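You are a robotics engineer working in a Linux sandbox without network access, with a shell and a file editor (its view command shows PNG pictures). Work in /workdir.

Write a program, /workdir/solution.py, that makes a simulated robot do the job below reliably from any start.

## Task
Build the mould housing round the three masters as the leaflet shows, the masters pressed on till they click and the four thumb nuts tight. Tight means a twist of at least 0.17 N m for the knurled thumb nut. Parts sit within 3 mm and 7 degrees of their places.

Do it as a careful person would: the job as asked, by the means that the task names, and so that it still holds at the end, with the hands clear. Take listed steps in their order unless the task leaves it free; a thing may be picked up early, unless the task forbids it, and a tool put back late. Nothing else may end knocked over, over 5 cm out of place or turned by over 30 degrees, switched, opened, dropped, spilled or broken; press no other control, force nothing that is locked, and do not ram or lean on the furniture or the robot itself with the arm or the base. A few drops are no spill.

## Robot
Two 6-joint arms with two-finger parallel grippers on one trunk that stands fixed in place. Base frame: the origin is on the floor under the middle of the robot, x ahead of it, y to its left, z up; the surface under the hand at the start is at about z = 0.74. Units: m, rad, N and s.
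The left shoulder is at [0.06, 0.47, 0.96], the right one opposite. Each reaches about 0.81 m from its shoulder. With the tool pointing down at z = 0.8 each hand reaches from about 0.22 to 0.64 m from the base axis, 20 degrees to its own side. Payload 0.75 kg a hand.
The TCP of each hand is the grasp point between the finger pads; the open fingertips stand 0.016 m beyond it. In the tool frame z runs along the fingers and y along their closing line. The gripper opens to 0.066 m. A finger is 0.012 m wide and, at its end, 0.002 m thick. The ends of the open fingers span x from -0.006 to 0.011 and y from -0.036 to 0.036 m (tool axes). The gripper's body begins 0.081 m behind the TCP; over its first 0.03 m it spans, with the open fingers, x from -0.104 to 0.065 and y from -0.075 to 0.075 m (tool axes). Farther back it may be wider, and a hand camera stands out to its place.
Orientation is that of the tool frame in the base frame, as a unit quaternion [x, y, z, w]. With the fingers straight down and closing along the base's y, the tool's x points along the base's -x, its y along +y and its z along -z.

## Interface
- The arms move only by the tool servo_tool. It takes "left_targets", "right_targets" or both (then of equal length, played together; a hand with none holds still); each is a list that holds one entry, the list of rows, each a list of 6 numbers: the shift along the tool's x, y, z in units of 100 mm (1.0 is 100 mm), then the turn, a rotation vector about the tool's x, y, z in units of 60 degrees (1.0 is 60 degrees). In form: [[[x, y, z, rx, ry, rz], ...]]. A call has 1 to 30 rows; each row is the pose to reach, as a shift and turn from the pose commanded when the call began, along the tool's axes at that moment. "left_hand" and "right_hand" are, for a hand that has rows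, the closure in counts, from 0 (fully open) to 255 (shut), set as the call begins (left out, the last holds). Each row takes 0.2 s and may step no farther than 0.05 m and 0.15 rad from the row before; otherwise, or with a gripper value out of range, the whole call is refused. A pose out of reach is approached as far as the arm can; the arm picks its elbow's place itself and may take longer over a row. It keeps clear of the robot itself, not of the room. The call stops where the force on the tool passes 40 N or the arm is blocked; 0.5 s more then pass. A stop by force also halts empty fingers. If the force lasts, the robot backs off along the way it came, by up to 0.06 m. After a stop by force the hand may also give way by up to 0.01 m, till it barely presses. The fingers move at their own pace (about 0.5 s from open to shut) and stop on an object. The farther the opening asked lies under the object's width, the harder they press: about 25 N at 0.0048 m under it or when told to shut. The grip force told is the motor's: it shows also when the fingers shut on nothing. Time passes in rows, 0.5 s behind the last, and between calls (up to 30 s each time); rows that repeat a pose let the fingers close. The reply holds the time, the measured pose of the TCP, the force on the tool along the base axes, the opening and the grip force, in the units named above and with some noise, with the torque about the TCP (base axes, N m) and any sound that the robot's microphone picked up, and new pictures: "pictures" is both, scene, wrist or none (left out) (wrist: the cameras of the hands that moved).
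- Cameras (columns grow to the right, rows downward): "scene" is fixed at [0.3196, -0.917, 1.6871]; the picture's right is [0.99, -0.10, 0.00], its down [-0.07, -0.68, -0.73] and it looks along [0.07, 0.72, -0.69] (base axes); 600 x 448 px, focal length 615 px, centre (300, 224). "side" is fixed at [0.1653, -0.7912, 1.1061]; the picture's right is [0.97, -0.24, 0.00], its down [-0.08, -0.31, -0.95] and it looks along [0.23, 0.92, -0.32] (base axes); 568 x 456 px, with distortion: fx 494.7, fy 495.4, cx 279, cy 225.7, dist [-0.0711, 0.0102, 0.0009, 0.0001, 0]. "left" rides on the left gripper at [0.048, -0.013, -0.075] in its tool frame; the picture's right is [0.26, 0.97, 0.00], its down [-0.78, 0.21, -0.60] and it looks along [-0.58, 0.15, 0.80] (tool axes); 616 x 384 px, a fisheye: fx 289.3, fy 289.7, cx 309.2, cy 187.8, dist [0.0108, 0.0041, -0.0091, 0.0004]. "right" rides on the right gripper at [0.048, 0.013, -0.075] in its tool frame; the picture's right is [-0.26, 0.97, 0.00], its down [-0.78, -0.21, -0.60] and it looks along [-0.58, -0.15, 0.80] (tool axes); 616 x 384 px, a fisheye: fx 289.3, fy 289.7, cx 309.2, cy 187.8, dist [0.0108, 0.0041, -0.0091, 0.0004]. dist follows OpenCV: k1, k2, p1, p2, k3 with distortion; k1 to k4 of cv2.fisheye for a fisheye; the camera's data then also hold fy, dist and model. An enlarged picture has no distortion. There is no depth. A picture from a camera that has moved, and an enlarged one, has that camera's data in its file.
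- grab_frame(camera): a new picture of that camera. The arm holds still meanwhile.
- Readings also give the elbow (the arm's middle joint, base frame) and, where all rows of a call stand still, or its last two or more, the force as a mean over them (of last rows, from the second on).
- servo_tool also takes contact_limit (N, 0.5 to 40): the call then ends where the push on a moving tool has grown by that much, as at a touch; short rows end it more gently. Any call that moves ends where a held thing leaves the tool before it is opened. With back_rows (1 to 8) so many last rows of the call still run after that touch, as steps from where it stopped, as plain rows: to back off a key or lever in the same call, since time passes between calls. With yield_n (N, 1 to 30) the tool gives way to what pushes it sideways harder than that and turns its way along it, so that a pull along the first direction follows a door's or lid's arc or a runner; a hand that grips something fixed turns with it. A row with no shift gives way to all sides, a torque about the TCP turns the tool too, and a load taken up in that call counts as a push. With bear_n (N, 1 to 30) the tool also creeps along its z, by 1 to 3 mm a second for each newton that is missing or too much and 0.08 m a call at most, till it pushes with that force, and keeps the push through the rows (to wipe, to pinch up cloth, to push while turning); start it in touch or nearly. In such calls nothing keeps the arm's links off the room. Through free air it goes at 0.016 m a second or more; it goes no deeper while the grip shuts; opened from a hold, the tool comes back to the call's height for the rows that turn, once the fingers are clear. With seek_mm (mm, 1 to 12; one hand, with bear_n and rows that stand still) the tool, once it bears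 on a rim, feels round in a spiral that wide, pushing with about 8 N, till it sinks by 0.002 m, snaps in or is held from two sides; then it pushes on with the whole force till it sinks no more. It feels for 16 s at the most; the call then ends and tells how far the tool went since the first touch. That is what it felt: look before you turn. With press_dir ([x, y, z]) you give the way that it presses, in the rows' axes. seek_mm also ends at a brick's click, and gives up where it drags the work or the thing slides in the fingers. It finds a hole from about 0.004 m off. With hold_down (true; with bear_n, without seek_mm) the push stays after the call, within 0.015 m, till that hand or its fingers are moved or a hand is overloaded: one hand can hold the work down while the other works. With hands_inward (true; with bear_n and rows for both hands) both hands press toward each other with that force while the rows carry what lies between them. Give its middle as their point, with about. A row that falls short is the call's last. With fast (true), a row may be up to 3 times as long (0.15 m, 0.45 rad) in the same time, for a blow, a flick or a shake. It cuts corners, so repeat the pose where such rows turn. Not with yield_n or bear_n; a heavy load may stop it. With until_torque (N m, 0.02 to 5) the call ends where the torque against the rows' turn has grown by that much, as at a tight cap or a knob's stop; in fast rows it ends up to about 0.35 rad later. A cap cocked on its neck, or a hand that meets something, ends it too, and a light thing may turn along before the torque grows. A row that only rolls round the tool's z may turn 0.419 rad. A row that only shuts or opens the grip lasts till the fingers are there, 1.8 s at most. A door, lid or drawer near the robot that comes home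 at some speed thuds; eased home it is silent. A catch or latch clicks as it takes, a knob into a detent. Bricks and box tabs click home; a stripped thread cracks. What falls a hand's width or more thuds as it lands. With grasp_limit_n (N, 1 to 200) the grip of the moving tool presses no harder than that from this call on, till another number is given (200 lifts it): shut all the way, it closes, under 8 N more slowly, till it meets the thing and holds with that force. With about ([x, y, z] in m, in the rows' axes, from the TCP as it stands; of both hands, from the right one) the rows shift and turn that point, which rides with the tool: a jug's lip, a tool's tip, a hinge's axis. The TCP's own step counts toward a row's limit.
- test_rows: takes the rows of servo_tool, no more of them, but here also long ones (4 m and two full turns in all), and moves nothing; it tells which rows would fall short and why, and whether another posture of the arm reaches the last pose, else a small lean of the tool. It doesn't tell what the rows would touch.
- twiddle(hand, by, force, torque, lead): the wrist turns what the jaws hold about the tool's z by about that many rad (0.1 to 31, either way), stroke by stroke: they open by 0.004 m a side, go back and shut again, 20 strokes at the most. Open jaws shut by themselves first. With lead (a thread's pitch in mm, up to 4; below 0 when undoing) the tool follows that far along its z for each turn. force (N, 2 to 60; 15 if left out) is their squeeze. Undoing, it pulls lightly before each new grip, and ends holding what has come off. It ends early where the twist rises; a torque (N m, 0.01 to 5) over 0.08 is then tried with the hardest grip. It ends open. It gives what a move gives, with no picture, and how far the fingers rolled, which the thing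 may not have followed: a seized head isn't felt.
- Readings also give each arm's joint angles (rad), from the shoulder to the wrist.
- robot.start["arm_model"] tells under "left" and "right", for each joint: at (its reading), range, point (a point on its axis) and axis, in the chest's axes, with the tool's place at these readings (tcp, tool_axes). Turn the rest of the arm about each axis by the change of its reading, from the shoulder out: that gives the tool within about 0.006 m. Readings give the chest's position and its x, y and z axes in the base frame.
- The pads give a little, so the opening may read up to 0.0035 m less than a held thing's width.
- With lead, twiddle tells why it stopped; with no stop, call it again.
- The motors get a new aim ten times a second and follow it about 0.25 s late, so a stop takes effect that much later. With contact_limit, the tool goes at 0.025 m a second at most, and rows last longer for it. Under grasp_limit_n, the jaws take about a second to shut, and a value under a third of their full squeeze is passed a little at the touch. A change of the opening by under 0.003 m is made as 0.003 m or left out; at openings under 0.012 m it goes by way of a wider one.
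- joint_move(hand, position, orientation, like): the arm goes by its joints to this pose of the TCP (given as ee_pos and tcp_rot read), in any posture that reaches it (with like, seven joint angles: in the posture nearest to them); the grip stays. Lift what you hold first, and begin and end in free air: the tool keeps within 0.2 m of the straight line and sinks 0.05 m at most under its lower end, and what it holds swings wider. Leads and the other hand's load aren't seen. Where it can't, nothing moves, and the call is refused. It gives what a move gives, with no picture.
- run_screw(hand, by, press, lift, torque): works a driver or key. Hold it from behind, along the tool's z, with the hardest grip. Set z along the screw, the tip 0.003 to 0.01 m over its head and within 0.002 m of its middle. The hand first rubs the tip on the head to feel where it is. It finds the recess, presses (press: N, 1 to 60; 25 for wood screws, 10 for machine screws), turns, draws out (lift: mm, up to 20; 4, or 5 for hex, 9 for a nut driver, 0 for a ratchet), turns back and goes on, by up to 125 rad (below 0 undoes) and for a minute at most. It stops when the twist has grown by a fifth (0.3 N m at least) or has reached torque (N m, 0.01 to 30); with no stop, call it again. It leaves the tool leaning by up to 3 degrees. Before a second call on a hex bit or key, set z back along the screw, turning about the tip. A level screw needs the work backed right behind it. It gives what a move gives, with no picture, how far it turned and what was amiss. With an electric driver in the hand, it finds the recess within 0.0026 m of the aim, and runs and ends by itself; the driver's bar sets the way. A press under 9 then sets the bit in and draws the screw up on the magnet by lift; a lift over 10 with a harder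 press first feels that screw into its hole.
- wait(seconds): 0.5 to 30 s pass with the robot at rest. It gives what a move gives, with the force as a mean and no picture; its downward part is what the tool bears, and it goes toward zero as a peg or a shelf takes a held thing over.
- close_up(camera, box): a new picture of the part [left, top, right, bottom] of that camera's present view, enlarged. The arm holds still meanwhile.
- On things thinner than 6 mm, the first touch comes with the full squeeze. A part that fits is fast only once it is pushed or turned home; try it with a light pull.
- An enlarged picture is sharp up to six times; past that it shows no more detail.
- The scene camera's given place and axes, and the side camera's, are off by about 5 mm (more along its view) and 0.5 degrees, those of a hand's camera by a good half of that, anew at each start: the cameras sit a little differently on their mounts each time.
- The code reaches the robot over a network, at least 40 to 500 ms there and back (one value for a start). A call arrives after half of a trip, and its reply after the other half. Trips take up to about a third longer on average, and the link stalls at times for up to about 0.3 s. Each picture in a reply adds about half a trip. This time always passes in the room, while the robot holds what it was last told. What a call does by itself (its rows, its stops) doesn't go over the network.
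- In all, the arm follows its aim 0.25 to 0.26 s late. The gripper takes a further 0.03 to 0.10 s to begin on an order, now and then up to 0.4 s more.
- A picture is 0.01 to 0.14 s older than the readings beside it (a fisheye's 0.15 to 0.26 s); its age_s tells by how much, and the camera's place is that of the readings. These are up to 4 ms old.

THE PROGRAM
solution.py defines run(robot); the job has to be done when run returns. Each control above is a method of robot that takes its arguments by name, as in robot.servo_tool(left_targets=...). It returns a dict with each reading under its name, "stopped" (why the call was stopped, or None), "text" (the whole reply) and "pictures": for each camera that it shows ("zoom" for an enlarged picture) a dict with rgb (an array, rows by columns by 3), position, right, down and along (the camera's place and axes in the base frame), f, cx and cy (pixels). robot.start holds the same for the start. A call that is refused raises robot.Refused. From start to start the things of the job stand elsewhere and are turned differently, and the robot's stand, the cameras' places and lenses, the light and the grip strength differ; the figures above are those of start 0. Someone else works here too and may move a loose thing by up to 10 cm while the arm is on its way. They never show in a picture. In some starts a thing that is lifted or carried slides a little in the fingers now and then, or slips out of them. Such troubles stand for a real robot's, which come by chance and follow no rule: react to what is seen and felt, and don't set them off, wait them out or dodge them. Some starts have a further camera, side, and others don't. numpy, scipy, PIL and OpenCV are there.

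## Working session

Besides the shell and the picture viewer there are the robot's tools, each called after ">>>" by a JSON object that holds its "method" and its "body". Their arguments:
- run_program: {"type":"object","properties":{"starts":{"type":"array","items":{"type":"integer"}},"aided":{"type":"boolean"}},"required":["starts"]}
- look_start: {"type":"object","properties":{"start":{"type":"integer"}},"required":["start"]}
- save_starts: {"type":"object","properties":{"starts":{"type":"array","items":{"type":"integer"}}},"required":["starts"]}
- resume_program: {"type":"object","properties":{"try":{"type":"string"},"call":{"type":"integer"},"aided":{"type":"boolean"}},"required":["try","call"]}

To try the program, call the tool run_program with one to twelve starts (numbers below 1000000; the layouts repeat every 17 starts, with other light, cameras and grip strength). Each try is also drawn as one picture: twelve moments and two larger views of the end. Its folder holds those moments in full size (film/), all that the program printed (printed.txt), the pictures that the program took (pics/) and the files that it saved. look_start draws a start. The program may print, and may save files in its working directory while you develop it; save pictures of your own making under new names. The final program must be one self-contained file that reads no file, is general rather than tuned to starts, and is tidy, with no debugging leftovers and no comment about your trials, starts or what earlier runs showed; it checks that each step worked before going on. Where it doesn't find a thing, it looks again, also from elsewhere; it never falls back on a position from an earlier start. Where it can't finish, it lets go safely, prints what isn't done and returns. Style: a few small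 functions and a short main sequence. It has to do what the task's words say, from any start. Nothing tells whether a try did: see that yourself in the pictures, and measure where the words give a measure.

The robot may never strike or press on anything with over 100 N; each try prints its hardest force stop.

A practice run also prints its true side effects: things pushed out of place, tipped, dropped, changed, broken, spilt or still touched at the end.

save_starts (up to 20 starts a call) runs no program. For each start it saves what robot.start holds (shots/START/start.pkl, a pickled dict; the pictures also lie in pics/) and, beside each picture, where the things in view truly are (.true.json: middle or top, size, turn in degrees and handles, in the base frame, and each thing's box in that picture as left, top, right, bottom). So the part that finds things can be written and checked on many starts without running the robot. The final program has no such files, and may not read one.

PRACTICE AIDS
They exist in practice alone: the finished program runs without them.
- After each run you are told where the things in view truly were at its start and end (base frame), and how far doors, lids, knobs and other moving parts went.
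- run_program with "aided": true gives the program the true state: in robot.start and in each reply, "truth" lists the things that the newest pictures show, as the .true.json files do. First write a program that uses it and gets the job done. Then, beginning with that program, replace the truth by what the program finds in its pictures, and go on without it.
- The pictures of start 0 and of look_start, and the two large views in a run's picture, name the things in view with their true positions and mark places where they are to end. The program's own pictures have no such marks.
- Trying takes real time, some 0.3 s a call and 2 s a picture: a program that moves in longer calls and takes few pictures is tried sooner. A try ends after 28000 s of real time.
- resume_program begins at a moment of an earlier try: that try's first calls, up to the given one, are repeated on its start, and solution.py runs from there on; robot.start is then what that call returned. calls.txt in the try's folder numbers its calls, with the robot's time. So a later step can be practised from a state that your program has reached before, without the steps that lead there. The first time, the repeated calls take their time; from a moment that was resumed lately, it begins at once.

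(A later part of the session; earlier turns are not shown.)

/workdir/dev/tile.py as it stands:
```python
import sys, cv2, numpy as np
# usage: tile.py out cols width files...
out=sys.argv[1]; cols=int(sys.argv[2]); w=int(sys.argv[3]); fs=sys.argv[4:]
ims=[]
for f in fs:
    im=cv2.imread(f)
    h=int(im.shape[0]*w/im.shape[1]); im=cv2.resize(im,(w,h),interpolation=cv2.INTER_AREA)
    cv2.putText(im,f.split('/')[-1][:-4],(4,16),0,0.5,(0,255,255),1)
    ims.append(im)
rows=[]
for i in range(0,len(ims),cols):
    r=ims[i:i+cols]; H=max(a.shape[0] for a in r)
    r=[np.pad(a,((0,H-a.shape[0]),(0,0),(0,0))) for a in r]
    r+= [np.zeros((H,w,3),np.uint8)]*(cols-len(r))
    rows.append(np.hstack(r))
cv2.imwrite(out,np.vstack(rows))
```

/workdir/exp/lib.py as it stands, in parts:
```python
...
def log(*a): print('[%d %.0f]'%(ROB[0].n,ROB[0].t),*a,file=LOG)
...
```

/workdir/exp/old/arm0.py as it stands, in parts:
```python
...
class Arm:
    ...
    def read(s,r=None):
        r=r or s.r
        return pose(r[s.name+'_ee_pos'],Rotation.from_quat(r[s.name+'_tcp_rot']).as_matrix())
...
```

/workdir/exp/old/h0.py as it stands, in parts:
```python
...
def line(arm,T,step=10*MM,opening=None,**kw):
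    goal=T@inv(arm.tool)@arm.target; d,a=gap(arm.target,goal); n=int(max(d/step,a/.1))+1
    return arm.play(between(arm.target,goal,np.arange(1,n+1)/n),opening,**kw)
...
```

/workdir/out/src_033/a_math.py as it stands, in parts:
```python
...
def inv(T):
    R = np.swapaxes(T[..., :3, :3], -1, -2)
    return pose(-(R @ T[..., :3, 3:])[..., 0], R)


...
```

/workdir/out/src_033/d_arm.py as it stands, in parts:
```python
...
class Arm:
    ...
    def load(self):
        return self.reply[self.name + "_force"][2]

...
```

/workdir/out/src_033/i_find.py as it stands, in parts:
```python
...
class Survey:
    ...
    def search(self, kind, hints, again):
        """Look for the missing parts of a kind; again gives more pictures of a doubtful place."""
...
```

```bash
cd /workdir && awk '/=== slot 3/,/=== slot 13/' runs/033_start78/log.txt | cut -c1-170 | head -150
```

```text
[386 457] === slot 3 post
[386 457]  plan post [-204.  146.    1.    0.   69.]  cost 7.2 left angle 40 w 33 cpu 47
[388 468]    31 post  fit [-204.8  146.6    1.4    0.1   69.5] sup 0.81 354 change [ 0.1  0.4  0.5 -0.1 -0.   0.3]
[400 479]    32 post held fit [-206.1  146.5   34.4    0.1  -20.7] sup 0.83 325 change [ 0.2  0.3  0.  -0.1 -0.5  0. ]
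[400 479]    seat left lean 40 [ 45. -75.  21.]
[402 483]    33 post held fit [ 43.8 -75.7 111.3   0.3 -89.9] sup 0.84 323 change [ 0.1 -0.  -0.1 -0.   0.2  0.1]
[403 483]    34 plate [-1.   0.4 -0.   0.   0.1] sup 0.48 97
[407 487]     gate h 62.1 stray 0.37 load 0.4 w 32.5
[426 503]     end h -0.1 stray 1.48 load 3.5 w 32.5
[434 510]    35 post  fit [ 45.  -75.   21.1   0.2 -90. ] sup 0.82 329 change [ 0.6  0.9  0.2 -0.1  0.1 -0.1]
[434 510] === slot 4 post
[434 510]  plan post [-141.  332.   12.    0.   60.]  cost 1.9 left angle 15 w 24 cpu 49
[436 516]    36 post  fit [-140.8  332.9   12.     0.2   57.4] sup 0.69 212 change [ 1.1  0.2  0.1 -0.2 -0.1 -2.2]
[451 529]    37 post held fit [-141.   333.2   47.1    0.1   56.8] sup 0.79 201 change [ 0.1  0.1  0.6 -0.2  0.1 -0.5]
[451 529]    seat left lean 15 [45. 75. 21.]
[454 538]    38 post held fit [  41.7   76.3   99.9    0.5 -179.6] sup 0.87 205 change [ 0.1  0.1 -0.3 -0.1  0.3  0.4]
[455 538]    39 plate [-0.3  0.8 -0.   0.   0.1] sup 0.98 55
[459 542]     gate h 60.1 stray 0.41 load 0.9 w 23.4
[478 557]     end h -0.2 stray 0.64 load 3.7 w 23.4
[486 564]    40 post  fit [  43.7   76.    20.1    0.6 -179.7] sup 0.83 202 change [ 0.9 -0.1 -0.8 -0.4  0.4  0.2]
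[486 564] === slot 5 post
[486 564]  plan post [-141.  196.   12.    0.   69.]  cost 2.6 left angle 30 w 24 cpu 50
[489 574]    41 post  fit [-141.4  197.6   11.1    0.4   68. ] sup 0.88 145 change [ 1.5  1.1 -0.8 -0.2 -0.3 -1. ]
[504 587]    42 post held fit [-141.5  198.6   49.4    2.1   68.4] sup 0.90 151 change [-0.1 -0.   1.  -1.9  0.   0.7]
[504 587]    seat left lean 30 [-45. -75.  21.]
[507 596]    43 post held fit [ -47.3  -73.3   96.     0.5 -179.8] sup 0.91 150 change [-0.  -0.  -0.4 -0.1  0.2  0.1]
[508 596]    44 plate [-5.3  1.7 -0.   0.   0.2] sup 0.76 14
[514 602]     gate h 61.6 stray 0.49 load -2.0 w 23.4
[531 615]     end h 58.6 stray 0.23 load 3.2 w 23.4
[538 621]    45 post held fit [ -52.   -73.1   98.     0.5 -179.9] sup 0.91 149 change [ 0.   0.  -0.   0.1 -0.1 -0.2]
[539 621]    46 plate [-5.3  0.6 -0.   0.   0.1] sup 0.98 12
[547 628]     gate h 59.1 stray 0.46 load 0.0 w 23.4
[552 632]     end h 58.7 stray 0.79 load 1.1 w 23.4
[558 637]    47 post held fit [ -51.1  -75.2  104.1    0.1 -179.8] sup 0.91 150 change [-0.   0.   0.   0.1  0.1  0.1]
[559 637]    48 plate [-9.3  0.8 -0.   0.   0.1] sup 0.84 14
[568 645]     gate h 63.0 stray 0.36 load 0.8 w 23.4
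[590 663]     end h 1.5 stray 1.19 load 9.2 w 23.4
[597 669]    49 post  fit [-54.  -75.5  21.9   0.5 180. ] sup 0.86 161 change [-0.1  1.2  0.9 -0.5 -0.1 -0.1]
[597 669] === slot 6 post
[597 669]  plan post [-108.  381.  -11.   90.  118.]  cost 4.5 left angle 40 w 24 cpu 52
[601 680]    50 post  fit [-107.6  381.7  -10.2   89.7  116.8] sup 0.67 375 change [-0.9 -0.5  0.8  1.3 -0.3 -0.3]
[613 690]    51 post held fit [-107.1  380.2   24.2   90.1  -63.6] sup 0.79 229 change [ 0.  -0.1  0.5 -0.5  0.2  0.1]
[613 690]    seat left lean 40 [-45.  75.  21.]
[616 700]    52 post held fit [ -55.8   76.8   96.5    0.5 -180. ] sup 0.87 228 change [-0.2  0.3 -0.9  0.3 -0.3 -0.1]
[617 700]    53 plate [-0.5  0.4 -0.   0.   0.2] sup 0.93 33
[626 708]     gate h 59.3 stray 0.24 load 0.6 w 23.1
[643 722]     end h -0.5 stray 0.87 load 2.9 w 23.4
[650 727]    54 post  fit [ -45.3   74.8   20.2    0.5 -180. ] sup 0.86 212 change [-0.4  0.5 -0.8 -0.4 -0.2 -0.1]
[650 727] === slot 7 long wall
[650 727]  plan long wall [  26. -225.   10.    0.    0.]  cost 11.4 right angle 30 w 4 cpu 62
[654 748]    55 long wall  fit [  24.1 -225.2    9.6    0.4    0.1] sup 0.62 188 change [-2.  -0.1 -0.4  0.3 -0.2 -0.1]
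[669 761]    56 long wall held fit [  24.  -226.    40.1    0.9 -180. ] sup 0.61 128 change [-0.   0.  -0.7  0.5  0.4 -0.3]
[669 761]    pass right lean 29 [340.   0. 930.]
[672 768]    57 long wall held fit [-231.3  -84.   163.8   59.3  -89.8] sup 0.66 127 change [ 0.3 -0.  -1.1 -0.5 -0.5 -0.1]
[674 773]    58 long wall  fit [-232.4  -86.9  165.6   59.1  -89.9] sup 0.85 332 change [-1.1  0.   3.4 -0.2 -0.1  0.1]
[684 786]    59 long wall held fit [-232.6  -88.4  164.8  120.9   89.3] sup 0.79 156 change [ 0.   0.9 -0.8 -0.1  0.2 -0.2]
[684 786]    seat left lean 46 [45.  -0.2 22. ]
[687 793]    60 long wall held fit [  44.     3.7   83.3    0.6 -179.1] sup 0.57 157 change [-0.1  0.1  0.  -0.  -0.   0.1]
[688 793]    61 plate [-0.5 -0.2 -0.   0.  -0. ] sup 0.63 216
[700 804]     gate h 44.4 stray 0.74 load 0.8 w 2.8
[717 818]     end h 1.2 stray 0.88 load 2.2 w 2.8
[725 824]    62 long wall  fit [  44.1   -0.4   21.7    0.1 -179.6] sup 0.64 217 change [ 0.4  0.  -0.2  0.  -0.1 -0.3]
[725 824] === slot 8 long wall
[725 824]  plan long wall [  81. -225.   10.    0.    0.] skew -12 cost 9.8 right angle 38 w 4 cpu 63
[728 833]    63 long wall  fit [  79.5 -224.8   10.3    0.1    0. ] sup 0.65 271 change [-1.1  0.1  0.2  0.1  0.  -0.2]
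[743 846]    64 long wall held fit [  76.6 -225.2   40.4    6.     0.1] sup 0.59 105 change [ 0.5  0.6 -0.  -0.1 -0.2 -0.4]
[743 846]    pass right lean 82 [340.   0. 930.]
[746 853]    65 long wall held fit [-230.1  -83.9  162.   120.2  -89.3] sup 0.60 106 change [ 0.   0.7 -1.3 -0.7  0.4  0.1]
[748 858]    66 long wall  fit [-230.   -86.3  162.5  118.4  -89.6] sup 0.55 278 change [-0.  -1.6  1.8  1.8  0.2  0.2]
[758 872]    67 long wall held fit [-230.4  -87.4  163.4   61.7   90.4] sup 0.41 115 change [-0.   0.3 -0.1 -0.2  0.4 -0.2]
[758 872]    seat left lean 15 [-44.7  -0.8  22. ]
[761 880]    68 long wall held fit [-46.5   0.3  87.6   0.8  -0.2] sup 0.59 111 change [-0.1 -0.1 -0.3  0.4 -0.3  0. ]
[762 880]    69 plate [-0.8  0.3 -0.   0.   0.1] sup 0.97 36
[774 890]     gate h 45.3 stray 1.17 load 1.8 w 2.8
[795 907]     end h -0.3 stray 2.24 load 7.9 w 2.8
[803 914]    70 long wall  fit [-45.9  -1.   21.9   0.2  -0.2] sup 0.57 245 change [-0.4 -0.4 -0.   0.  -0.2 -0.2]
[803 914] === slot 9 short wall
[803 914]  plan short wall [ -85. -225.   10.    0.    0.]  cost 5.8 right angle 15 w 4 cpu 70
[806 927]    71 short wall  fit [ -85.5 -224.8   10.5    0.4    0.1] sup 0.64 183 change [-0.6 -0.1  0.5 -0.3 -0.2 -0.1]
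[821 940]    72 short wall held fit [ -85.4 -225.2   45.4    0.7 -179.9] sup 0.60 123 change [ 0.  -0.3 -0.3  0.1  0.3 -0.2]
[821 940]    pass right lean 75 [340.   0. 930.]
[824 948]    73 short wall held fit [-230.5  -84.3  162.6   89.7  -89.9] sup 0.60 126 change [ 0.2 -0.3 -1.5  0.1 -0.4  0.1]
[827 955]    74 short wall  fit [-231.2  -85.8  163.5   88.4  -90.1] sup 0.66 175 change [-0.7  0.9  1.6 -1.3 -0.1 -0.1]
[840 973]    75 short wall held fit [-232.   -86.9  163.    93.2   89.6] sup 0.71 77 change [ 0.   0.3 -0.8  1.6  0.  -0.4]
[840 973]    seat left lean 16 [-0.2 74.8 22. ]
[842 978]    76 short wall held fit [-2.  77.1 87.4  0.3 90.3] sup 0.49 81 change [ 0.   0.  -0.1  0.1  0.  -0.2]
[843 978]    77 plate [-0.4  0.6 -0.   0.   0.2] sup 0.96 58
[855 988]     gate h 44.9 stray 0.64 load 1.8 w 2.8
[873 1002]     end h 1.3 stray 2.59 load 7.9 w 2.8
[881 1009]    78 short wall  fit [-0.9 74.3 22.3  0.2 90.9] sup 0.51 139 change [-1.1  0.   0.3 -0.  -0.2  0.3]
[881 1009] === slot 10 short wall
[881 1009]  plan short wall [ -29. -225.   10.    0.    1.]  cost 10.0 right angle 30 w 4 cpu 71
[885 1020]    79 short wall  fit [ -30.9 -225.1   10.2    0.1    0.1] sup 0.70 166 change [-1.8 -0.3  0.3 -0.1 -0.1 -0.6]
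[899 1032]    80 short wall held fit [ -30.7 -225.7   41.4    1.7 -179.8] sup 0.64 139 change [-0.  -1.3 -0.1  0.9  0.4 -0.2]
[899 1032]    pass right lean 74 [340.   0. 930.]
[902 1040]    81 short wall held fit [-229.6  -85.2  163.   104.2  -90.3] sup 0.58 139 change [ 0.2 -0.5 -0.7 -0.3 -0.6  0.2]
[904 1044]    82 short wall  fit [-230.1  -87.8  163.8  103.   -90.3] sup 0.83 214 change [-0.5  1.5  2.3 -1.1 -0.  -0.2]
[916 1061]    83 short wall held fit [-231.2  -87.6  163.5   76.9   89.1] sup 0.83 141 change [-0.   0.2  0.2 -0.2  0.2 -0.1]
[916 1061]    seat left lean 46 [  0.5 -75.9  22. ]
[918 1066]    84 short wall held fit [  1.3 -72.3  85.5   0.1 -89.1] sup 0.62 141 change [-0.   0.   0.2  0.3  0.   0.1]
[919 1066]    85 plate [-0.8  0.4 -0.   0.   0.1] sup 0.89 78
[924 1071]     gate h 46.3 stray 0.20 load 1.7 w 2.8
[941 1085]     end h 0.6 stray 0.63 load 2.5 w 2.8
[948 1090]    86 short wall  fit [ -0.1 -75.9  21.4   0.1 -89.8] sup 0.75 92 change [ 0.4  0.  -0.6  0.  -0.1 -0.3]
[948 1090] === slot 11 frame
[948 1090]  plan frame [ 41. 230.   3.   0.   0.]  cost 2.3 left angle 15 w 24 cpu 72
[951 1096]    87 frame  fit [ 39.9 230.6   3.1   0.4   0. ] sup 0.67 341 change [-0.7  0.3  0.1  0.2  0.3 -0. ]
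[963 1107]    88 frame held fit [ 38.4 231.3  37.1   0.4 179.7] sup 0.71 306 change [-0.2  0.1  0.8  0.1  0.8 -0. ]
[963 1107]    seat left lean 15 [ 0.  0. 48.]
[965 1110]    89 frame held fit [ -3.1  -2.2  76.5   0.1 179.7] sup 0.73 306 change [-0.  -0.1  0.1  0.3  0.2 -0.1]
[966 1110]    90 plate [-0.6 -0.1 -0.   0.   0.1] sup 0.96 124
[978 1120]     gate h 12.5 stray 1.02 load 1.5 w 23.1
[989 1129]     end h 1.3 stray 1.43 load 1.8 w 23.1
[995 1134]    91 frame  fit [   0.2   -0.3   49.6    1.  -180. ] sup 0.78 340 change [-0.8  0.2  1.6  0.2 -0.9 -0.1]
[995 1134] === slot 12 nut
[995 1134]  plan nut [-177.  -89.   -5.    0.   31.]  cost 4.2 left angle 40 w 25 cpu 73
[998 1140]    92 nut  fit [-177.9  -89.    -4.8    0.5   30.9] sup 0.44 72 change [-0.4  0.7  0.7  0.5 -0.3  0. ]
[1011 1152]    93 nut held fit [-177.8  -88.4   28.     1.1  166. ] sup 0.53 66 change [-1.6  0.1  0.5  0.   0.1 -0. ]
[1011 1152]    seat left lean 40 [ 45.  -75.   62.1]
[1013 1154]    94 nut held fit [ 15.9 -60.2  81.2   1.  150.3] sup 0.63 67 change [ 0.2 -0.   0.2  0.  -0.5 -0.1]
[1014 1154]    95 byframe [  -0.7    0.6   49.6    1.  -179.9] sup 0.87 64
[1014 1154]    96 plate [-1.2  0.5 -0.   0.   0.2] sup 0.75 70
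[1021 1161]     gate h 2.0 stray 0.19 load 1.3 w 22.0
[1027 1166]     end h 0.9 stray 0.37 load 2.0 w 22.0
[1034 1172]    97 byframe [   0.1    0.1   49.6    1.  -179.9] sup 0.90 40
[1034 1172]    98 plate [-0.7  0.3 -0.   0.   0.2] sup 0.00 0
[1035 1172]    99 nut  fit [ 44.4 -74.9  62.6   0.  150.2] sup 0.55 73 change [-0.1  0.3  0.5  0.   0.   0. ]
[1035 1172] TROUBLE stroke_arc:1910 < __init__:1938 < screw_down:2029 < fill:2152 < persist:2194 the right hand cannot turn the nut
[1069 1234]    100 byframe [   0.8   -0.    49.6    1.  -179.9] sup 0.66 1388
[1069 1234]    101 plate [-0.3  0.2 -0.   0.   0.1] sup 0.72 1201
[1069 1234] STOCK 12 views; missing [] cpu 82
[1069 1234]    nut [-60, -384, -16, 0, -1]; nut [-120, -188, -5, 0, 3]; nut [45, -74, 63, 2, 4]; nut [-119, -312, -5, 0, 0]
[1069 1234] TROUBLE stroke_arc:1910 < __init__:1938 < screw_down:2029 < fill:2152 < persist:2194 the right hand cannot turn the nut
[1099 1292]    102 byframe [   1.    -0.2   49.6    1.  -179.7] sup 0.56 1399
[1099 1292]    103 plate [0.1 0.1 0.  0.  0. ] sup 0.64 1208
[1099 1292] STOCK 12 views; missing [] cpu 91
[1099 1292]    nut [-60, -385, -16, 0, 0]; nut [-121, -188, -6, 0, 3]; nut [44, -74, 63, 3, 4]; nut [-119, -312, -6, 0, 1]
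[1099 1292] TROUBLE stroke_arc:1910 < __init__:1938 < screw_down:2029 < fill:2152 < persist:2194 the right hand cannot turn the nut
[1129 1351]    104 byframe [   0.8   -0.1   49.7    1.  -179.8] sup 0.67 1394
[1129 1351]    105 plate [-0.4  0.2  0.   0.   0.1] sup 0.74 1202
[1129 1351] STOCK 12 views; missing [] cpu 99
[1129 1351]    nut [-60, -385, -16, 0, -1]; nut [-120, -188, -5, 0, 1]; nut [45, -74, 63, 2, 3]; nut [-119, -312, -5, 0, 0]
[1129 1351] TROUBLE stroke_arc:1910 < __init__:1938 < screw_down:2029 < fill:2152 < persist:2194 the right hand cannot turn the nut
[1159 1409]    106 byframe [   0.8   -0.    49.7    1.  -179.8] sup 0.64 1401
[1159 1409]    107 plate [-0.2  0.2  0.   0.   0.2] sup 0.73 1212
[1159 1409] STOCK 12 views; missing [] cpu 108
[1159 1409]    nut [-60, -385, -17, 0, -1]; nut [-120, -188, -5, 0, 4]; nut [45, -74, 63, 2, 3]; nut [-119, -312, -5, 0, 0]
[1159 1409] TROUBLE stroke_arc:1910 < __init__:1938 < screw_down:2029 < fill:2152 < persist:2194 the right hand cannot turn the nut
[1189 1468]    108 byframe [   0.8    0.2   49.7    1.  -180. ] sup 0.63 1402
[1189 1468]    109 plate [-0.3  0.1  0.1  0.   0.1] sup 0.68 1188
```

```bash
cd /workdir && python3 dev/tile.py out/t.jpg 4 400 runs/033_start78/s04{3,4,6,8,9}.jpg runs/033_start75/s05{2,3,4}.jpg runs/033_start75/s06{1,6}.jpg runs/033_start75/s07{1,2}.jpg; awk -F'[][]' '$2>=622 && $2<=661' runs/033_start75/steps.txt | cut -c1-160
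```

```text
[624] r dz -2.0 h 49.3 miss [-0.9  0.2] rot [-0.1  0.   0.1] load -1.3 w 2.9
[625] r dz -1.8 h 49.4 miss [-0.4  0.2] rot [-0.  -0.1  0.1] load -2.2 w 2.9
[626] r dz -1.9 h 48.2 miss [-0.2  0.6] rot [ 0.1 -0.1  0.1] load -1.1 w 2.9
[627] r dz -1.2 h 47.8 miss [-0.1  0.4] rot [ 0.  -0.1  0.1] load -1.2 w 2.9
[628] r dz -1.5 h 47.8 miss [-0.   0.4] rot [ 0.  -0.1  0.1] load -0.5 w 2.9
[629] r dz -1.5 h 48.0 miss [0.5 0.7] rot [ 0.1 -0.2  0.1] load -1.2 w 2.9
[630] r dz -1.5 h 45.5 miss [ 0.7 -0.1] rot [ 0.2 -0.3 -0.1] load 0.3 w 2.9
[631] r dz -1.5 h 45.6 miss [0.7 0.1] rot [ 0.3 -0.2 -0.1] load -0.2 w 2.9
[632] r dz -1.5 h 42.6 miss [ 0.6 -0.8] rot [ 0.2 -0.3 -0.3] load -0.7 w 2.9
[633] r dz -1.5 h 42.0 miss [-0.5 -2.3] rot [-0.1 -0.1 -0. ] load -1.1 w 2.9
[634] r dz -1.2 h 42.5 miss [ 0.6 -1.4] rot [ 0.1 -0.2 -0.1] load -0.8 w 2.9
[635] r dz -1.5 h 42.5 miss [ 0.3 -1.2] rot [ 0.  -0.1 -0.1] load -0.1 w 2.9
[636] r dz -1.5 h 43.6 miss [1.8 1.8] rot [ 0.9 -0.5 -0.3] load 1.7 w 2.9
[637] r dz -1.5 h 43.8 miss [0.2 1.9] rot [ 0.9 -0.3  0.2] load 1.1 w 2.9
[638] r dz -1.5 h 43.6 miss [0.5 2. ] rot [ 0.9 -0.4  0.2] load 2.6 w 2.9
[639] r dz -1.5 h 42.6 miss [0.9 1.6] rot [ 0.9 -0.4  0.1] load 2.9 w 2.9
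[640] r dz -1.5 h 42.5 miss [0.9 1.6] rot [ 0.9 -0.4  0. ] load 3.8 w 2.9
[641] r dz -1.5 h 39.7 miss [0.5 0.9] rot [ 0.8 -0.4  0. ] load 4.5 w 2.9
[642] r dz -7.0 h 33.6 miss [-1.1 -1.1] rot [ 0.3  0.  -0.2] load 3.4 w 2.9
[643] r dz -7.0 h 30.7 miss [1.7 0.4] rot [ 0.7 -0.5 -0.4] load 5.8 w 2.9
[644] r dz -7.0 h 23.4 miss [ 1.3 -0.2] rot [ 0.8 -0.4 -0.1] load 5.4 w 2.9
[645] r dz -7.0 h 15.8 miss [ 1.3 -0.7] rot [ 0.7 -0.4 -0.1] load 4.8 w 2.9
[646] r dz -7.0 h 8.1 miss [-0.1 -1.5] rot [ 0.4  0.  -0.2] load 4.1 w 2.9
[647] r dz -2.1 h 8.1 miss [ 0.3 -1. ] rot [ 0.4  0.  -0.2] load 7.5 w 2.9
[648] r dz -2.1 h 8.3 miss [ 1.1 -0.7] rot [ 0.7 -0.2 -0.1] load 12.7 w 2.9
[649] r dz 6.2 h 8.4 miss [ 0.5 -0.8] rot [ 0.6 -0.1 -0. ] load 2.8 w 2.9
[650] r dz -2.5 h 8.4 miss [ 0.4 -0.8] rot [ 0.6 -0.1 -0. ] load 5.7 w 2.9
[651] r dz -2.5 h 8.3 miss [ 0.6 -0.6] rot [ 0.7 -0.1  0.1] load 8.9 w 2.9
[652] r dz -2.5 h 8.3 miss [ 0.7 -0.6] rot [ 0.7 -0.1  0.1] load 10.2 w 2.9
[653] r dz 9.5 h 8.3 miss [ 0.3 -0.9] rot [ 0.6  0.  -0. ] load 3.8 w 2.9
[655] r dz 8.0 h -0.6 miss [-1.4 -1.9] rot [-0.4  0.2  0.2] load -2.8 w 15.8
[656] r dz 4.5 h 0.1 miss [-2.6 -2.8] rot [-0.6  0.6  0.1] load -4.8 w 15.8
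[657] r dz 4.5 h 5.9 miss [-0.4 -0.9] rot [-0.3  0.2 -0.2] load -3.9 w 15.8
[658] r dz 4.5 h 11.9 miss [0.8 0.3] rot [ 0.  -0.1 -0.1] load -3.4 w 15.8
[659] r dz 4.5 h 15.6 miss [ 0.4 -0.1] rot [ 0.  -0.1 -0.1] load -4.8 w 15.8
```

View /workdir/out/t.jpg

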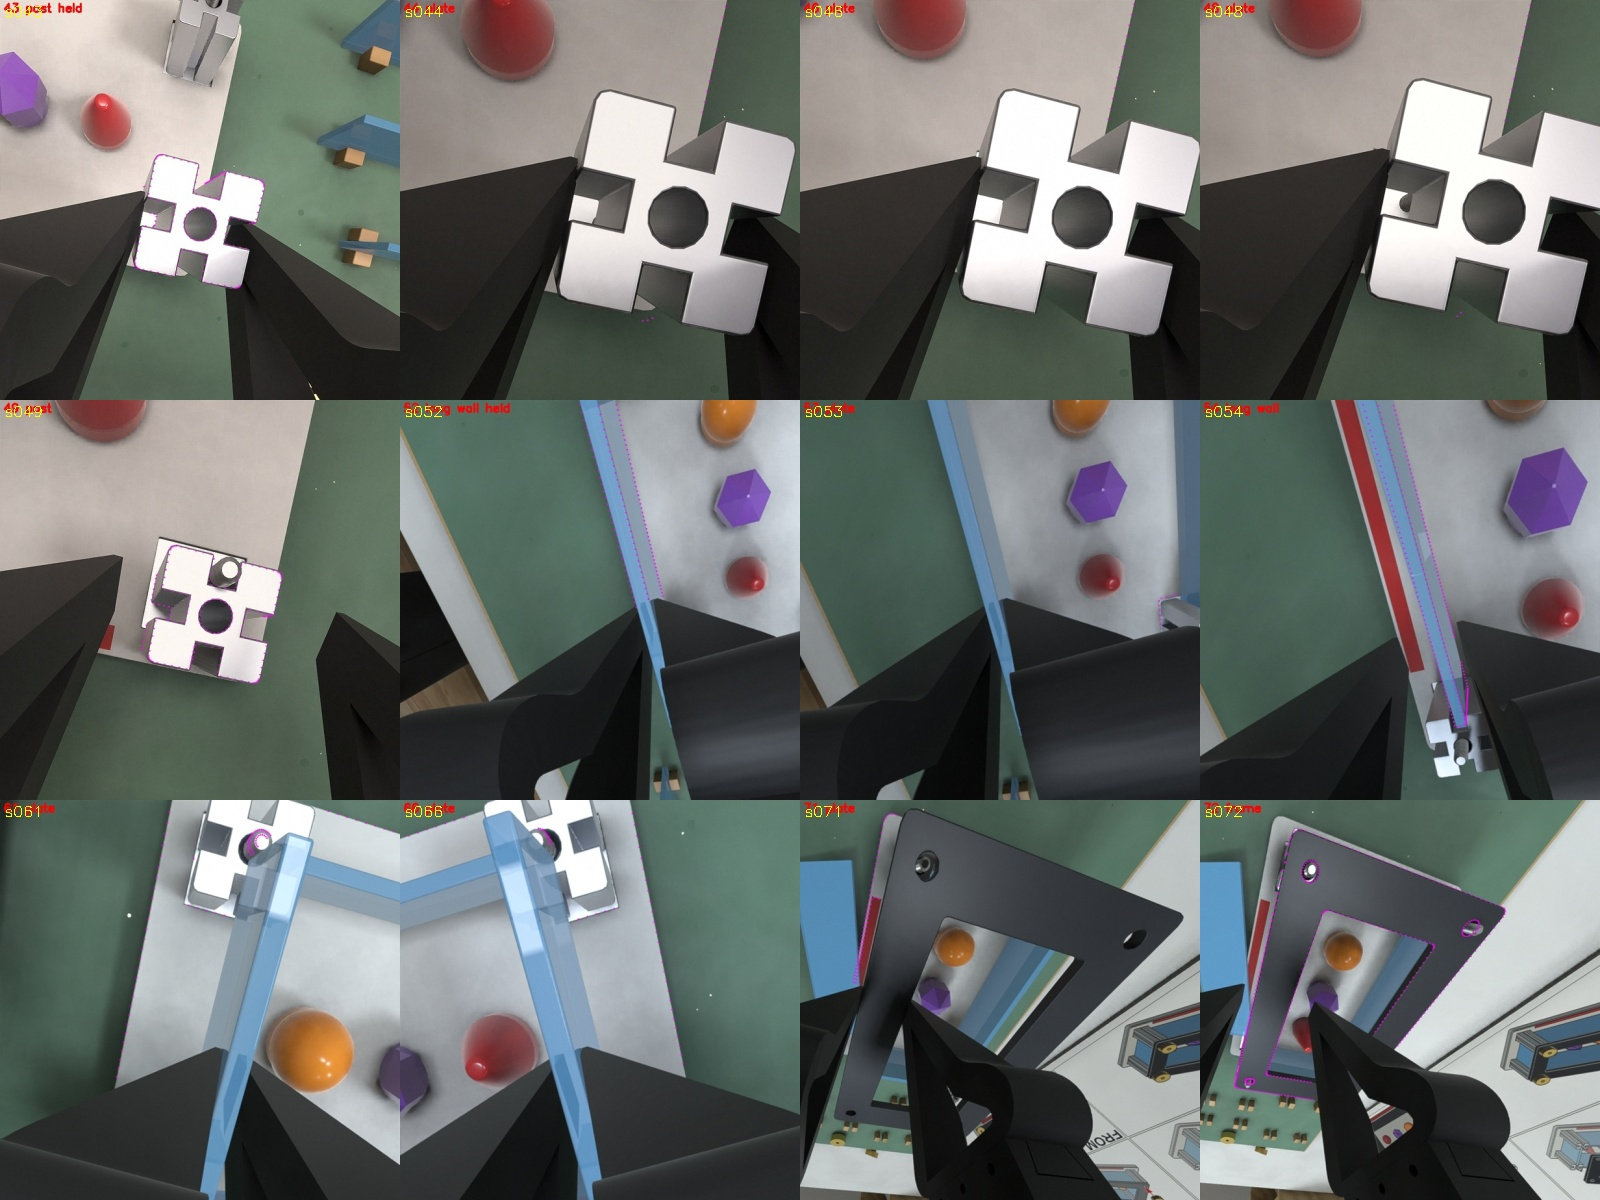

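```bash
cd /workdir && cat > dev/walls.py <<'E'
import sys,re,glob,pickle,numpy as np
def nums(s): return np.array([float(x) for x in re.findall(r'-?\d+\.?\d*',s)])
for d in sorted(sum((glob.glob('runs/%s_start*'%r) for r in sys.argv[1:]),[])):
    L=open(d+'/log.txt').read().split('\n'); slot=-1; line=''; new=False
    for l in L:
        m=re.search(r'=== slot (\d+)',l)
        if m: slot=int(m.group(1))
        if not 7<=slot<=10: continue
        m=re.search(r'seat (\w+) lean (\d+)',l)
        if m: line+='\n  s%d %s%s'%(slot,m.group(1)[0],m.group(2)); new=True
        m=re.search(r'(\d+) \w+ wall held fit \[(.*?)\] sup ([\d.]+) \d+ change \[(.*)\]',l)
        if m and line:
            if new:
                o=pickle.load(open(d+'/o%03d.pkl'%int(m.group(1)),'rb')); H=np.linalg.inv(o['T'])@o['tool']; p=(H@[.00375,0,.0145,1])[:3]; line+=' off%+.0f'%(p[1]*1000*np.sign(H[1,0])); new=False
            elif st: line+=' turn%.0f'%nums(m.group(4))[3]
        st=0 if 'held fit' in l or new else st if 'st' in dir() else 0
        m=re.search(r' plate \[(.*)\] sup ([\d.]+) (\d+)',l)
        if m: line+=' |p%s'%m.group(3)
        m=re.search(r'end h ([-\d.]+) stray ([\d.]+)',l)
        if m: line+=' h%.1f'%float(m.group(1)); st=1
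        m=re.search(r'wall  fit \[(.*?)\] sup ([\d.]+) (\d+) change \[(.*)\]',l)
        if m and st: line+=' FREE %s yaw%.1f'%(m.group(2),nums(m.group(4))[5]); st=0
        if 'TROUBLE' in l: line+=' !!'+re.sub(r'.*persist:\d+ ','',l)[:22]
    print(d[5:8],d.split('start')[1],line.replace('\n',' ;'))
E
python3 dev/walls.py 032 033 | sed 's/ *; */; /g' | cut -c1-420
```

```text
032 46; s7 l15 off-0 |p132 h2.1 FREE 0.56 yaw0.5; s8 r31 off-1 |p67 h22.4 turn-13 |p55 h23.1 turn-10 |p0 h25.0 !!no clear way for the r turn-8 |p1336; s8 r39 off-1 |p68 h-0.2 FREE 0.54 yaw-0.0; s9 l38 off-0 |p17 h0.1 FREE 0.67 yaw-0.1; s10 r15 off-0 |p55 h-1.2 FREE 0.56 yaw-0.4
032 47; s7 r30 off+32 |p130 h1.0 FREE 0.66 yaw-0.0; s8 r15 off-1 |p30 h-1.3 FREE 0.58 yaw-0.2; s9 l17 off-1 |p49 h1.7 FREE 0.50 yaw0.5; s10 r15 off-1 |p99 h1.0 FREE 0.51 yaw-0.3
032 48; s7 l17 off+1 |p137 h21.9 turn-12 |p136 h22.8 turn-11 |p136 h24.0 !!no clear way for the l turn-14 |p1464; s7 l16 off-1 |p136 h19.0 turn-14 |p138 h20.7 turn-13 |p141 h21.4 !!no clear way for the l turn-15 |p1467; s7 l17 off-0 |p132 h43.3 turn3 |p140 h19.0 turn-12 |p133 h20.2 !!no clear way for the l turn-16 |p1467; s7 l0 off+33 |p84 h46.2 turn-0 |p94 h0.7 FREE 0.59 yaw-0.1; s8 r31 off-0 |p89 h4.0 turn1 |p67 h2
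032 49; s7 r30 off+32 |p83 h0.5 FREE 0.60 yaw0.2; s8 r15 off-0 |p38 h-0.6 FREE 0.51 yaw0.1; s9 l16 off+0 |p75 h1.7 FREE 0.53 yaw0.4; s10 r16 off+1 |p43 h1.6 FREE 0.57 yaw-0.5
032 51; s7 r30 off+32 |p95 h0.1 FREE 0.76 yaw-0.1; s8 r15 off+0 |p26 h-0.3 FREE 0.52 yaw-0.2; s9 l16 off-0 |p77 h42.1 turn-2 |p102 h-0.2 FREE 0.53 yaw0.1; s10 r15 off+1 |p45 h-0.5 FREE 0.58 yaw-0.2
032 53; s7 l14 off+0 |p138 h2.8 turn1 |p133 h1.3 FREE 0.52 yaw0.2; s8 l0 off-0 |p0 h1.2 FREE 0.52 yaw0.4; s9 l31 off-1 |p31 h-1.8 FREE 0.49 yaw0.1; s10 l16 off+0 |p32 h1.5 FREE 0.53 yaw0.1
032 54; s7 l30 off+32 |p94 h-0.4 FREE 0.53 yaw-0.2; s8 r31 off-0 |p99 h0.9 FREE 0.53 yaw-0.2; s9 l16 off+0 |p98 h-3.6 FREE 0.43 yaw-0.3; s10 r15 off-0 |p76 h0.3 FREE 0.56 yaw-0.6
032 56; s7 r30 off+33 |p131 h0.1 FREE 0.65 yaw0.2; s8 r15 off-1 |p22 h0.2 FREE 0.57 yaw0.3; s9 l14 off+0 |p48 h44.9 turn-1 |p107 h46.1 !!no clear way for the l turn-1 |p1361; s9 l1 off+0 |p90 h0.7 FREE 0.50 yaw-0.1; s10 r15 off+0 |p68 h0.5 FREE 0.61 yaw-0.1
032 57; s7 r30 off+32 |p87 h0.3 FREE 0.65 yaw-0.1; s8 r15 off-1 |p0 h-0.8 FREE 0.55 yaw0.0; s9 l16 off+0 |p45 h1.0 FREE 0.51 yaw0.5; s10 r15 off+0 |p80 h-0.0 FREE 0.60 yaw-0.4
032 61; s7 l46 off+33 |p261 h10.4 FREE 0.59 yaw-0.2; s8 l15 off-1 |p0 h-1.3 FREE 0.56 yaw0.4; s9 l15 off-0 |p127 h0.6 FREE 0.57 yaw0.6; s10 l46 off+1 |p71 h0.5 FREE 0.70 yaw-0.0
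032 62; s7 r30 off+32 |p90 h1.1 FREE 0.63 yaw-0.1; s8 r14 off-0 |p30 h1.0 FREE 0.57 yaw0.1; s9 l16 off+0 |p81 h0.0 FREE 0.45 yaw-0.3; s10 r15 off+0 |p80 h0.2 FREE 0.62 yaw-0.7
032 67; s7 l38 off-33 |p133 h3.4 !!no clear way for the l turn-0 |p1510; s7 l38 off+31 |p221 h1.1 FREE 0.57 yaw0.0; s8 l16 off+1 |p0 h1.7 FREE 0.50 yaw0.0; s9 l15 off-0 |p81 h1.7 FREE 0.49 yaw0.0; s10 l38 off+0 |p64 h1.6 FREE 0.65 yaw-0.3
033 69; s7 r30 off+32 |p131 h0.9 FREE 0.64 yaw-0.2; s8 r15 off-0 |p0 h0.7 FREE 0.50 yaw-0.1; s9 l15 off+1 |p48 h1.8 FREE 0.52 yaw0.1; s10 r15 off-0 |p55 h0.1 FREE 0.59 yaw-0.2
033 70; s7 l15 off-2 |p178 h0.5 FREE 0.49 yaw0.2; s8 l1 off-1 |p21 h0.1 FREE 0.53 yaw0.3; s9 l30 off-0 |p63 h1.0 FREE 0.46 yaw0.3; s10 l16 off+2 |p49 h1.1 FREE 0.54 yaw0.4
033 71; s7 l31 off-32 |p145 h0.4 FREE 0.58 yaw-0.4; s8 r31 off-0 |p82 h0.3 FREE 0.50 yaw0.0; s9 l16 off+1 |p67 h1.0 FREE 0.45 yaw0.5; s10 r16 off-1 |p55 h0.9 FREE 0.62 yaw0.0
033 72; s7 l15 off+0 |p181 h-0.5 FREE 0.56 yaw0.5; s8 r31 off-1 |p107 h1.2 FREE 0.50 yaw-0.5; s9 l38 off-1 |p15 h0.3 FREE 0.64 yaw-0.2; s10 r30 off-1 |p46 h0.1 FREE 0.56 yaw0.2
033 74  !!the right arm was stop |p1317; s7 r39 off+0 |p120 h-0.3 FREE 0.49 yaw0.1; s8 r15 off-0 |p75 h44.8 turn2 |p0 h44.0 turn0 |p40 h34.9 turn6 !!the long wall has turn |p1342; s8 r14 off-1 |p126 h-1.1 FREE 0.54 yaw0.0; s9 l16 off-0 |p52 h0.2 FREE 0.49 yaw0.5; s10 r16 off+0 |p81 h0.2 FREE 0.56 yaw-0.2
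033 75; s7 r31 off+31 |p53 h1.2 FREE 0.59 yaw-0.1; s8 r14 off-32 |p0 h8.3 FREE 0.33 yaw1.7; s9 l16 off+0 |p85 h-0.5 FREE 0.45 yaw0.7; s10 r15 off-0 |p53 h0.0 FREE 0.55 yaw-0.2
033 76; s7 r30 off+33 |p95 h0.9 FREE 0.64 yaw-0.1; s8 r14 off-32 |p0 h0.0 FREE 0.44 yaw-0.2; s9 l15 off-0 |p38 h1.8 FREE 0.50 yaw0.1; s10 r15 off+0 |p85 h-0.2 FREE 0.53 yaw-0.3
033 77; s7 r30 off+31 |p134 h0.8 FREE 0.62 yaw0.1; s8 r14 !!the right arm was stop |p1333 !!no way is found to tak |p1303 off+56; s8 l1 off+1 |p112 h0.8 FREE 0.52 yaw-0.1; s9 l17 off-0 |p37 h-0.4 FREE 0.50 yaw0.8; s10 r15 off-0 |p90 h-1.1 FREE 0.54 yaw-0.1
033 78; s7 l46 off+33 |p216 h1.2 FREE 0.64 yaw-0.3; s8 l15 off-1 |p36 h-0.3 FREE 0.57 yaw-0.2; s9 l16 off-1 |p58 h1.3 FREE 0.51 yaw0.3; s10 l46 off+1 |p78 h0.6 FREE 0.75 yaw-0.3
033 81 
033 82; s7 l15 off+0 |p155 h0.3 FREE 0.44 yaw0.2; s8 r31 off-1 |p89 h0.5 FREE 0.56 yaw0.1; s9 l38 off-1 |p51 h0.8 FREE 0.59 yaw-0.2; s10 r31 off+1 |p34 h0.3 FREE 0.57 yaw0.1
033 84; s7 l36 off-31 |p166 h-0.3 FREE 0.41 yaw-0.5; s8 l17 off-1 |p52 h42.8 turn-1 |p62 h22.1 turn-14 !!the long wall has turn |p1599; s8 l13 off-1 |p135 h-0.2 FREE 0.51 yaw-0.4; s9 l16 off+1 |p86 h1.8 FREE 0.47 yaw0.1; s10 l38 off+1 |p63 h0.8 FREE 0.62 yaw-0.2
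```

```bash
cd /workdir && awk '/=== slot 2/,0' runs/033_start81/log.txt | cut -c1-230; tail -22 runs/033_start81/steps.txt | cut -c1-130; echo; awk '/=== slot 15/,0' runs/033_start71/log.txt | cut -c1-200 | head -50
```

```text
[327 443] === slot 2 cone
[327 443]  plan cone [-102.   23.   -3.  109.   30.] skew 12 cost 11.1 left angle 75 w 24 cpu 43
[329 449]    28 cone  fit [-101.7   22.2   -4.5  107.7   30.1] sup 0.82 121 change [ 1.4 -0.7 -0.   0.1 -1.3  0.3]
[342 461]    29 cone held fit [-100.    22.4   20.2  128.3   35.5] sup 0.33 102 change [10.1 -0.   3.6  0.  19.   0. ]
[342 461]    rest left lean 12 [331.7  32.8 760.1]
[345 470]    30 cone held fit [-137.1   -2.9   26.1   89.2 -163.4] sup 0.83 102 change [ -6.1   0.6  -8.4  -1.3 -19.9  -0.4]
[360 484] TROUBLE put_down:1763 < carry:2116 < seat:2127 < fill:2145 < persist:2194 the cone does not get down to the board
[370 504] TROUBLE travel:1078 < park:1083 < free_hands:2181 < persist:2191 the left arm was stopped on its way
[373 510] TROUBLE travel:1078 < park:1083 < free_hands:2181 < persist:2191 the left arm was stopped on its way
[376 515] TROUBLE travel:1078 < park:1083 < free_hands:2181 < persist:2191 the left arm was stopped on its way
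[379 520] TROUBLE travel:1078 < park:1083 < free_hands:2181 < persist:2191 the left arm was stopped on its way
[382 525] TROUBLE travel:1078 < park:1083 < free_hands:2181 < persist:2191 the left arm was stopped on its way
[385 530] TROUBLE travel:1078 < park:1083 < free_hands:2181 < persist:2191 the left arm was stopped on its way
[385 530] GAVE UP too many mishaps
[338] l dz 8.0 h -0.4 miss [-0.9  0.5] rot [ 0.1  0.5 -0.1] load -1.6 w 23.8
[339] l dz 8.0 h 2.4 miss [-2.9  2. ] rot [ 0.7  1.1 -0.4] load -4.6 w 23.8
[340] l dz 4.5 h 8.1 miss [-0.9  0.9] rot [ 0.4  0.5 -0.3] load -4.8 w 23.8
[347] l dz -3.0 h 12.9 miss [4.8 0.1] rot [-1.1  2.5  0.8] load 3.6 w 22.4
[348] l dz -3.0 h 12.6 miss [4.8 0.3] rot [-0.9  2.5  0.8] load 3.7 w 22.4
[349] l dz -3.0 h 12.4 miss [4.8 0.4] rot [-0.9  2.5  0.8] load 4.2 w 22.4
[350] l dz -3.0 h 12.2 miss [5.  0.6] rot [-0.9  2.5  0.8] load 3.6 w 22.4
[351] l dz -3.0 h 12.0 miss [5.2 0.9] rot [-0.8  2.5  0.9] load 3.4 w 22.4
[352] l dz -3.0 h 11.9 miss [5.2 1. ] rot [-0.8  2.5  0.9] load 3.9 w 22.4
[353] l dz -3.0 h 11.7 miss [5.2 1.1] rot [-0.8  2.5  0.9] load 3.1 w 22.4
[354] l dz -3.0 h 11.6 miss [5.2 1.2] rot [-0.8  2.5  0.9] load 3.5 w 22.4
[355] l dz -3.0 h 11.6 miss [5.2 1.3] rot [-0.8  2.5  0.9] load 3.6 w 22.4
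[356] l dz -3.0 h 11.5 miss [5.1 1.4] rot [-0.8  2.5  0.9] load 4.0 w 22.4
[357] l dz -3.0 h 11.4 miss [5.1 1.5] rot [-0.8  2.5  0.9] load 3.8 w 22.4
[358] l dz -3.0 h 11.3 miss [5.1 1.6] rot [-0.8  2.5  0.9] load 2.6 w 22.4
[359] l dz -3.0 h 11.1 miss [5.1 1.7] rot [-0.8  2.5  0.9] load 3.0 w 22.4
[360] l dz 20.0 h 13.2 miss [4.4 8.3] rot [0.8 2.9 1.4] load -7.0 w 22.4
[361] l dz 4.5 h 6.4 miss [-5.3 -4. ] rot [-0.1  0.1 -0.7] load -4.7 w 22.4
[362] l dz 4.5 h 10.1 miss [-4.9 -1.5] rot [ 0.5 -0.  -0.5] load -5.2 w 22.4
[363] l dz 4.5 h 15.0 miss [-3.  1.] rot [ 1.2 -0.7 -0.1] load -3.5 w 22.4
[364] l dz 4.5 h 21.7 miss [-1.4 -1.9] rot [ 0.5 -1.1 -0.4] load -3.9 w 22.4
[365] l dz 4.5 h 27.4 miss [-0.8 -2.7] rot [ 0.2 -1.4 -0.3] load -4.6 w 22.2

[1465 1955] === slot 15 nut
[1465 1955]  plan nut [ 94. -35.  -5.   0.   0.]  cost inf left angle 0 w 25 cpu 118
[1465 1955] TROUBLE carry:2117 < seat:2127 < fill:2145 < persist:2194 no way is found to take the nut to its place
[1502 2025]    149 byframe [  1.3  -0.7  47.9   0.3 178.5] sup 0.64 863
[1502 2025]    150 plate [ 1.7 -0.9 -0.1  0.  -1.2] sup 0.72 829
[1502 2025] STOCK 12 views; missing [] cpu 124
[1502 2025]    nut [94, -35, -6, 0, 0]
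[1502 2025]  plan nut [ 94. -35.  -6.   0.  -0.]  cost inf left angle 0 w 25 cpu 125
[1502 2025] TROUBLE carry:2117 < seat:2127 < fill:2145 < persist:2194 no way is found to take the nut to its place
[1532 2083]    151 byframe [  1.3  -0.7  47.9   0.3 178.6] sup 0.63 901
[1532 2083]    152 plate [ 1.6 -0.9 -0.1  0.  -1. ] sup 0.75 717
[1532 2083] STOCK 12 views; missing [] cpu 131
[1532 2083]    nut [94, -34, -6, 0, 2]
[1532 2083]  plan nut [ 94. -34.  -6.   0.   2.]  cost inf left angle 0 w 25 cpu 133
[1532 2083] TROUBLE carry:2117 < seat:2127 < fill:2145 < persist:2194 no way is found to take the nut to its place
[1562 2141]    153 byframe [  1.4  -1.4  47.9   0.3 178.6] sup 0.62 1012
[1562 2141]    154 plate [ 1.6 -1.2 -0.1  0.  -1.2] sup 0.74 840
[1562 2141] STOCK 12 views; missing [] cpu 139
[1562 2141]    nut [94, -34, -6, 0, -1]
[1562 2141]  plan nut [ 94. -34.  -6.   0.  -1.]  cost inf left angle 0 w 25 cpu 141
[1562 2141] TROUBLE carry:2117 < seat:2127 < fill:2145 < persist:2194 no way is found to take the nut to its place
[1592 2199]    155 byframe [  1.4  -1.4  47.9   0.3 178.6] sup 0.65 1038
[1592 2199]    156 plate [ 1.6 -1.3 -0.1  0.  -1.1] sup 0.75 842
[1592 2199] STOCK 12 views; missing [] cpu 146
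[1592 2199]    nut [94, -35, -6, 0, 2]
[1592 2199]  plan nut [ 94. -35.  -6.   0.   2.]  cost inf left angle 0 w 25 cpu 148
[1592 2199] TROUBLE carry:2117 < seat:2127 < fill:2145 < persist:2194 no way is found to take the nut to its place
[1622 2257]    157 byframe [  1.4  -1.   47.9   0.3 178.6] sup 0.64 904
[1622 2257]    158 plate [ 1.8 -1.  -0.1  0.  -1.2] sup 0.75 715
[1622 2257] STOCK 12 views; missing [] cpu 154
[1622 2257]    nut [94, -34, -6, 0, 3]
[1622 2257]  plan nut [ 94. -34.  -6.   0.   3.]  cost inf left angle 0 w 25 cpu 156
[1622 2257] TROUBLE carry:2117 < seat:2127 < fill:2145 < persist:2194 no way is found to take the nut to its place
[1652 2316]    159 byframe [  1.3  -1.5  47.8   0.3 178.6] sup 0.63 1014
[1652 2316]    160 plate [ 1.5 -1.3 -0.1  0.  -1.2] sup 0.74 843
[1652 2316] STOCK 12 views; missing [] cpu 162
[1652 2316]    nut [94, -34, -6, 0, 2]
[1652 2316]  plan nut [ 94. -34.  -6.   0.   2.]  cost inf left angle 0 w 25 cpu 164
[1652 2316] TROUBLE carry:2117 < seat:2127 < fill:2145 < persist:2194 no way is found to take the nut to its place
[1652 2316] GAVE UP too many mishaps
```

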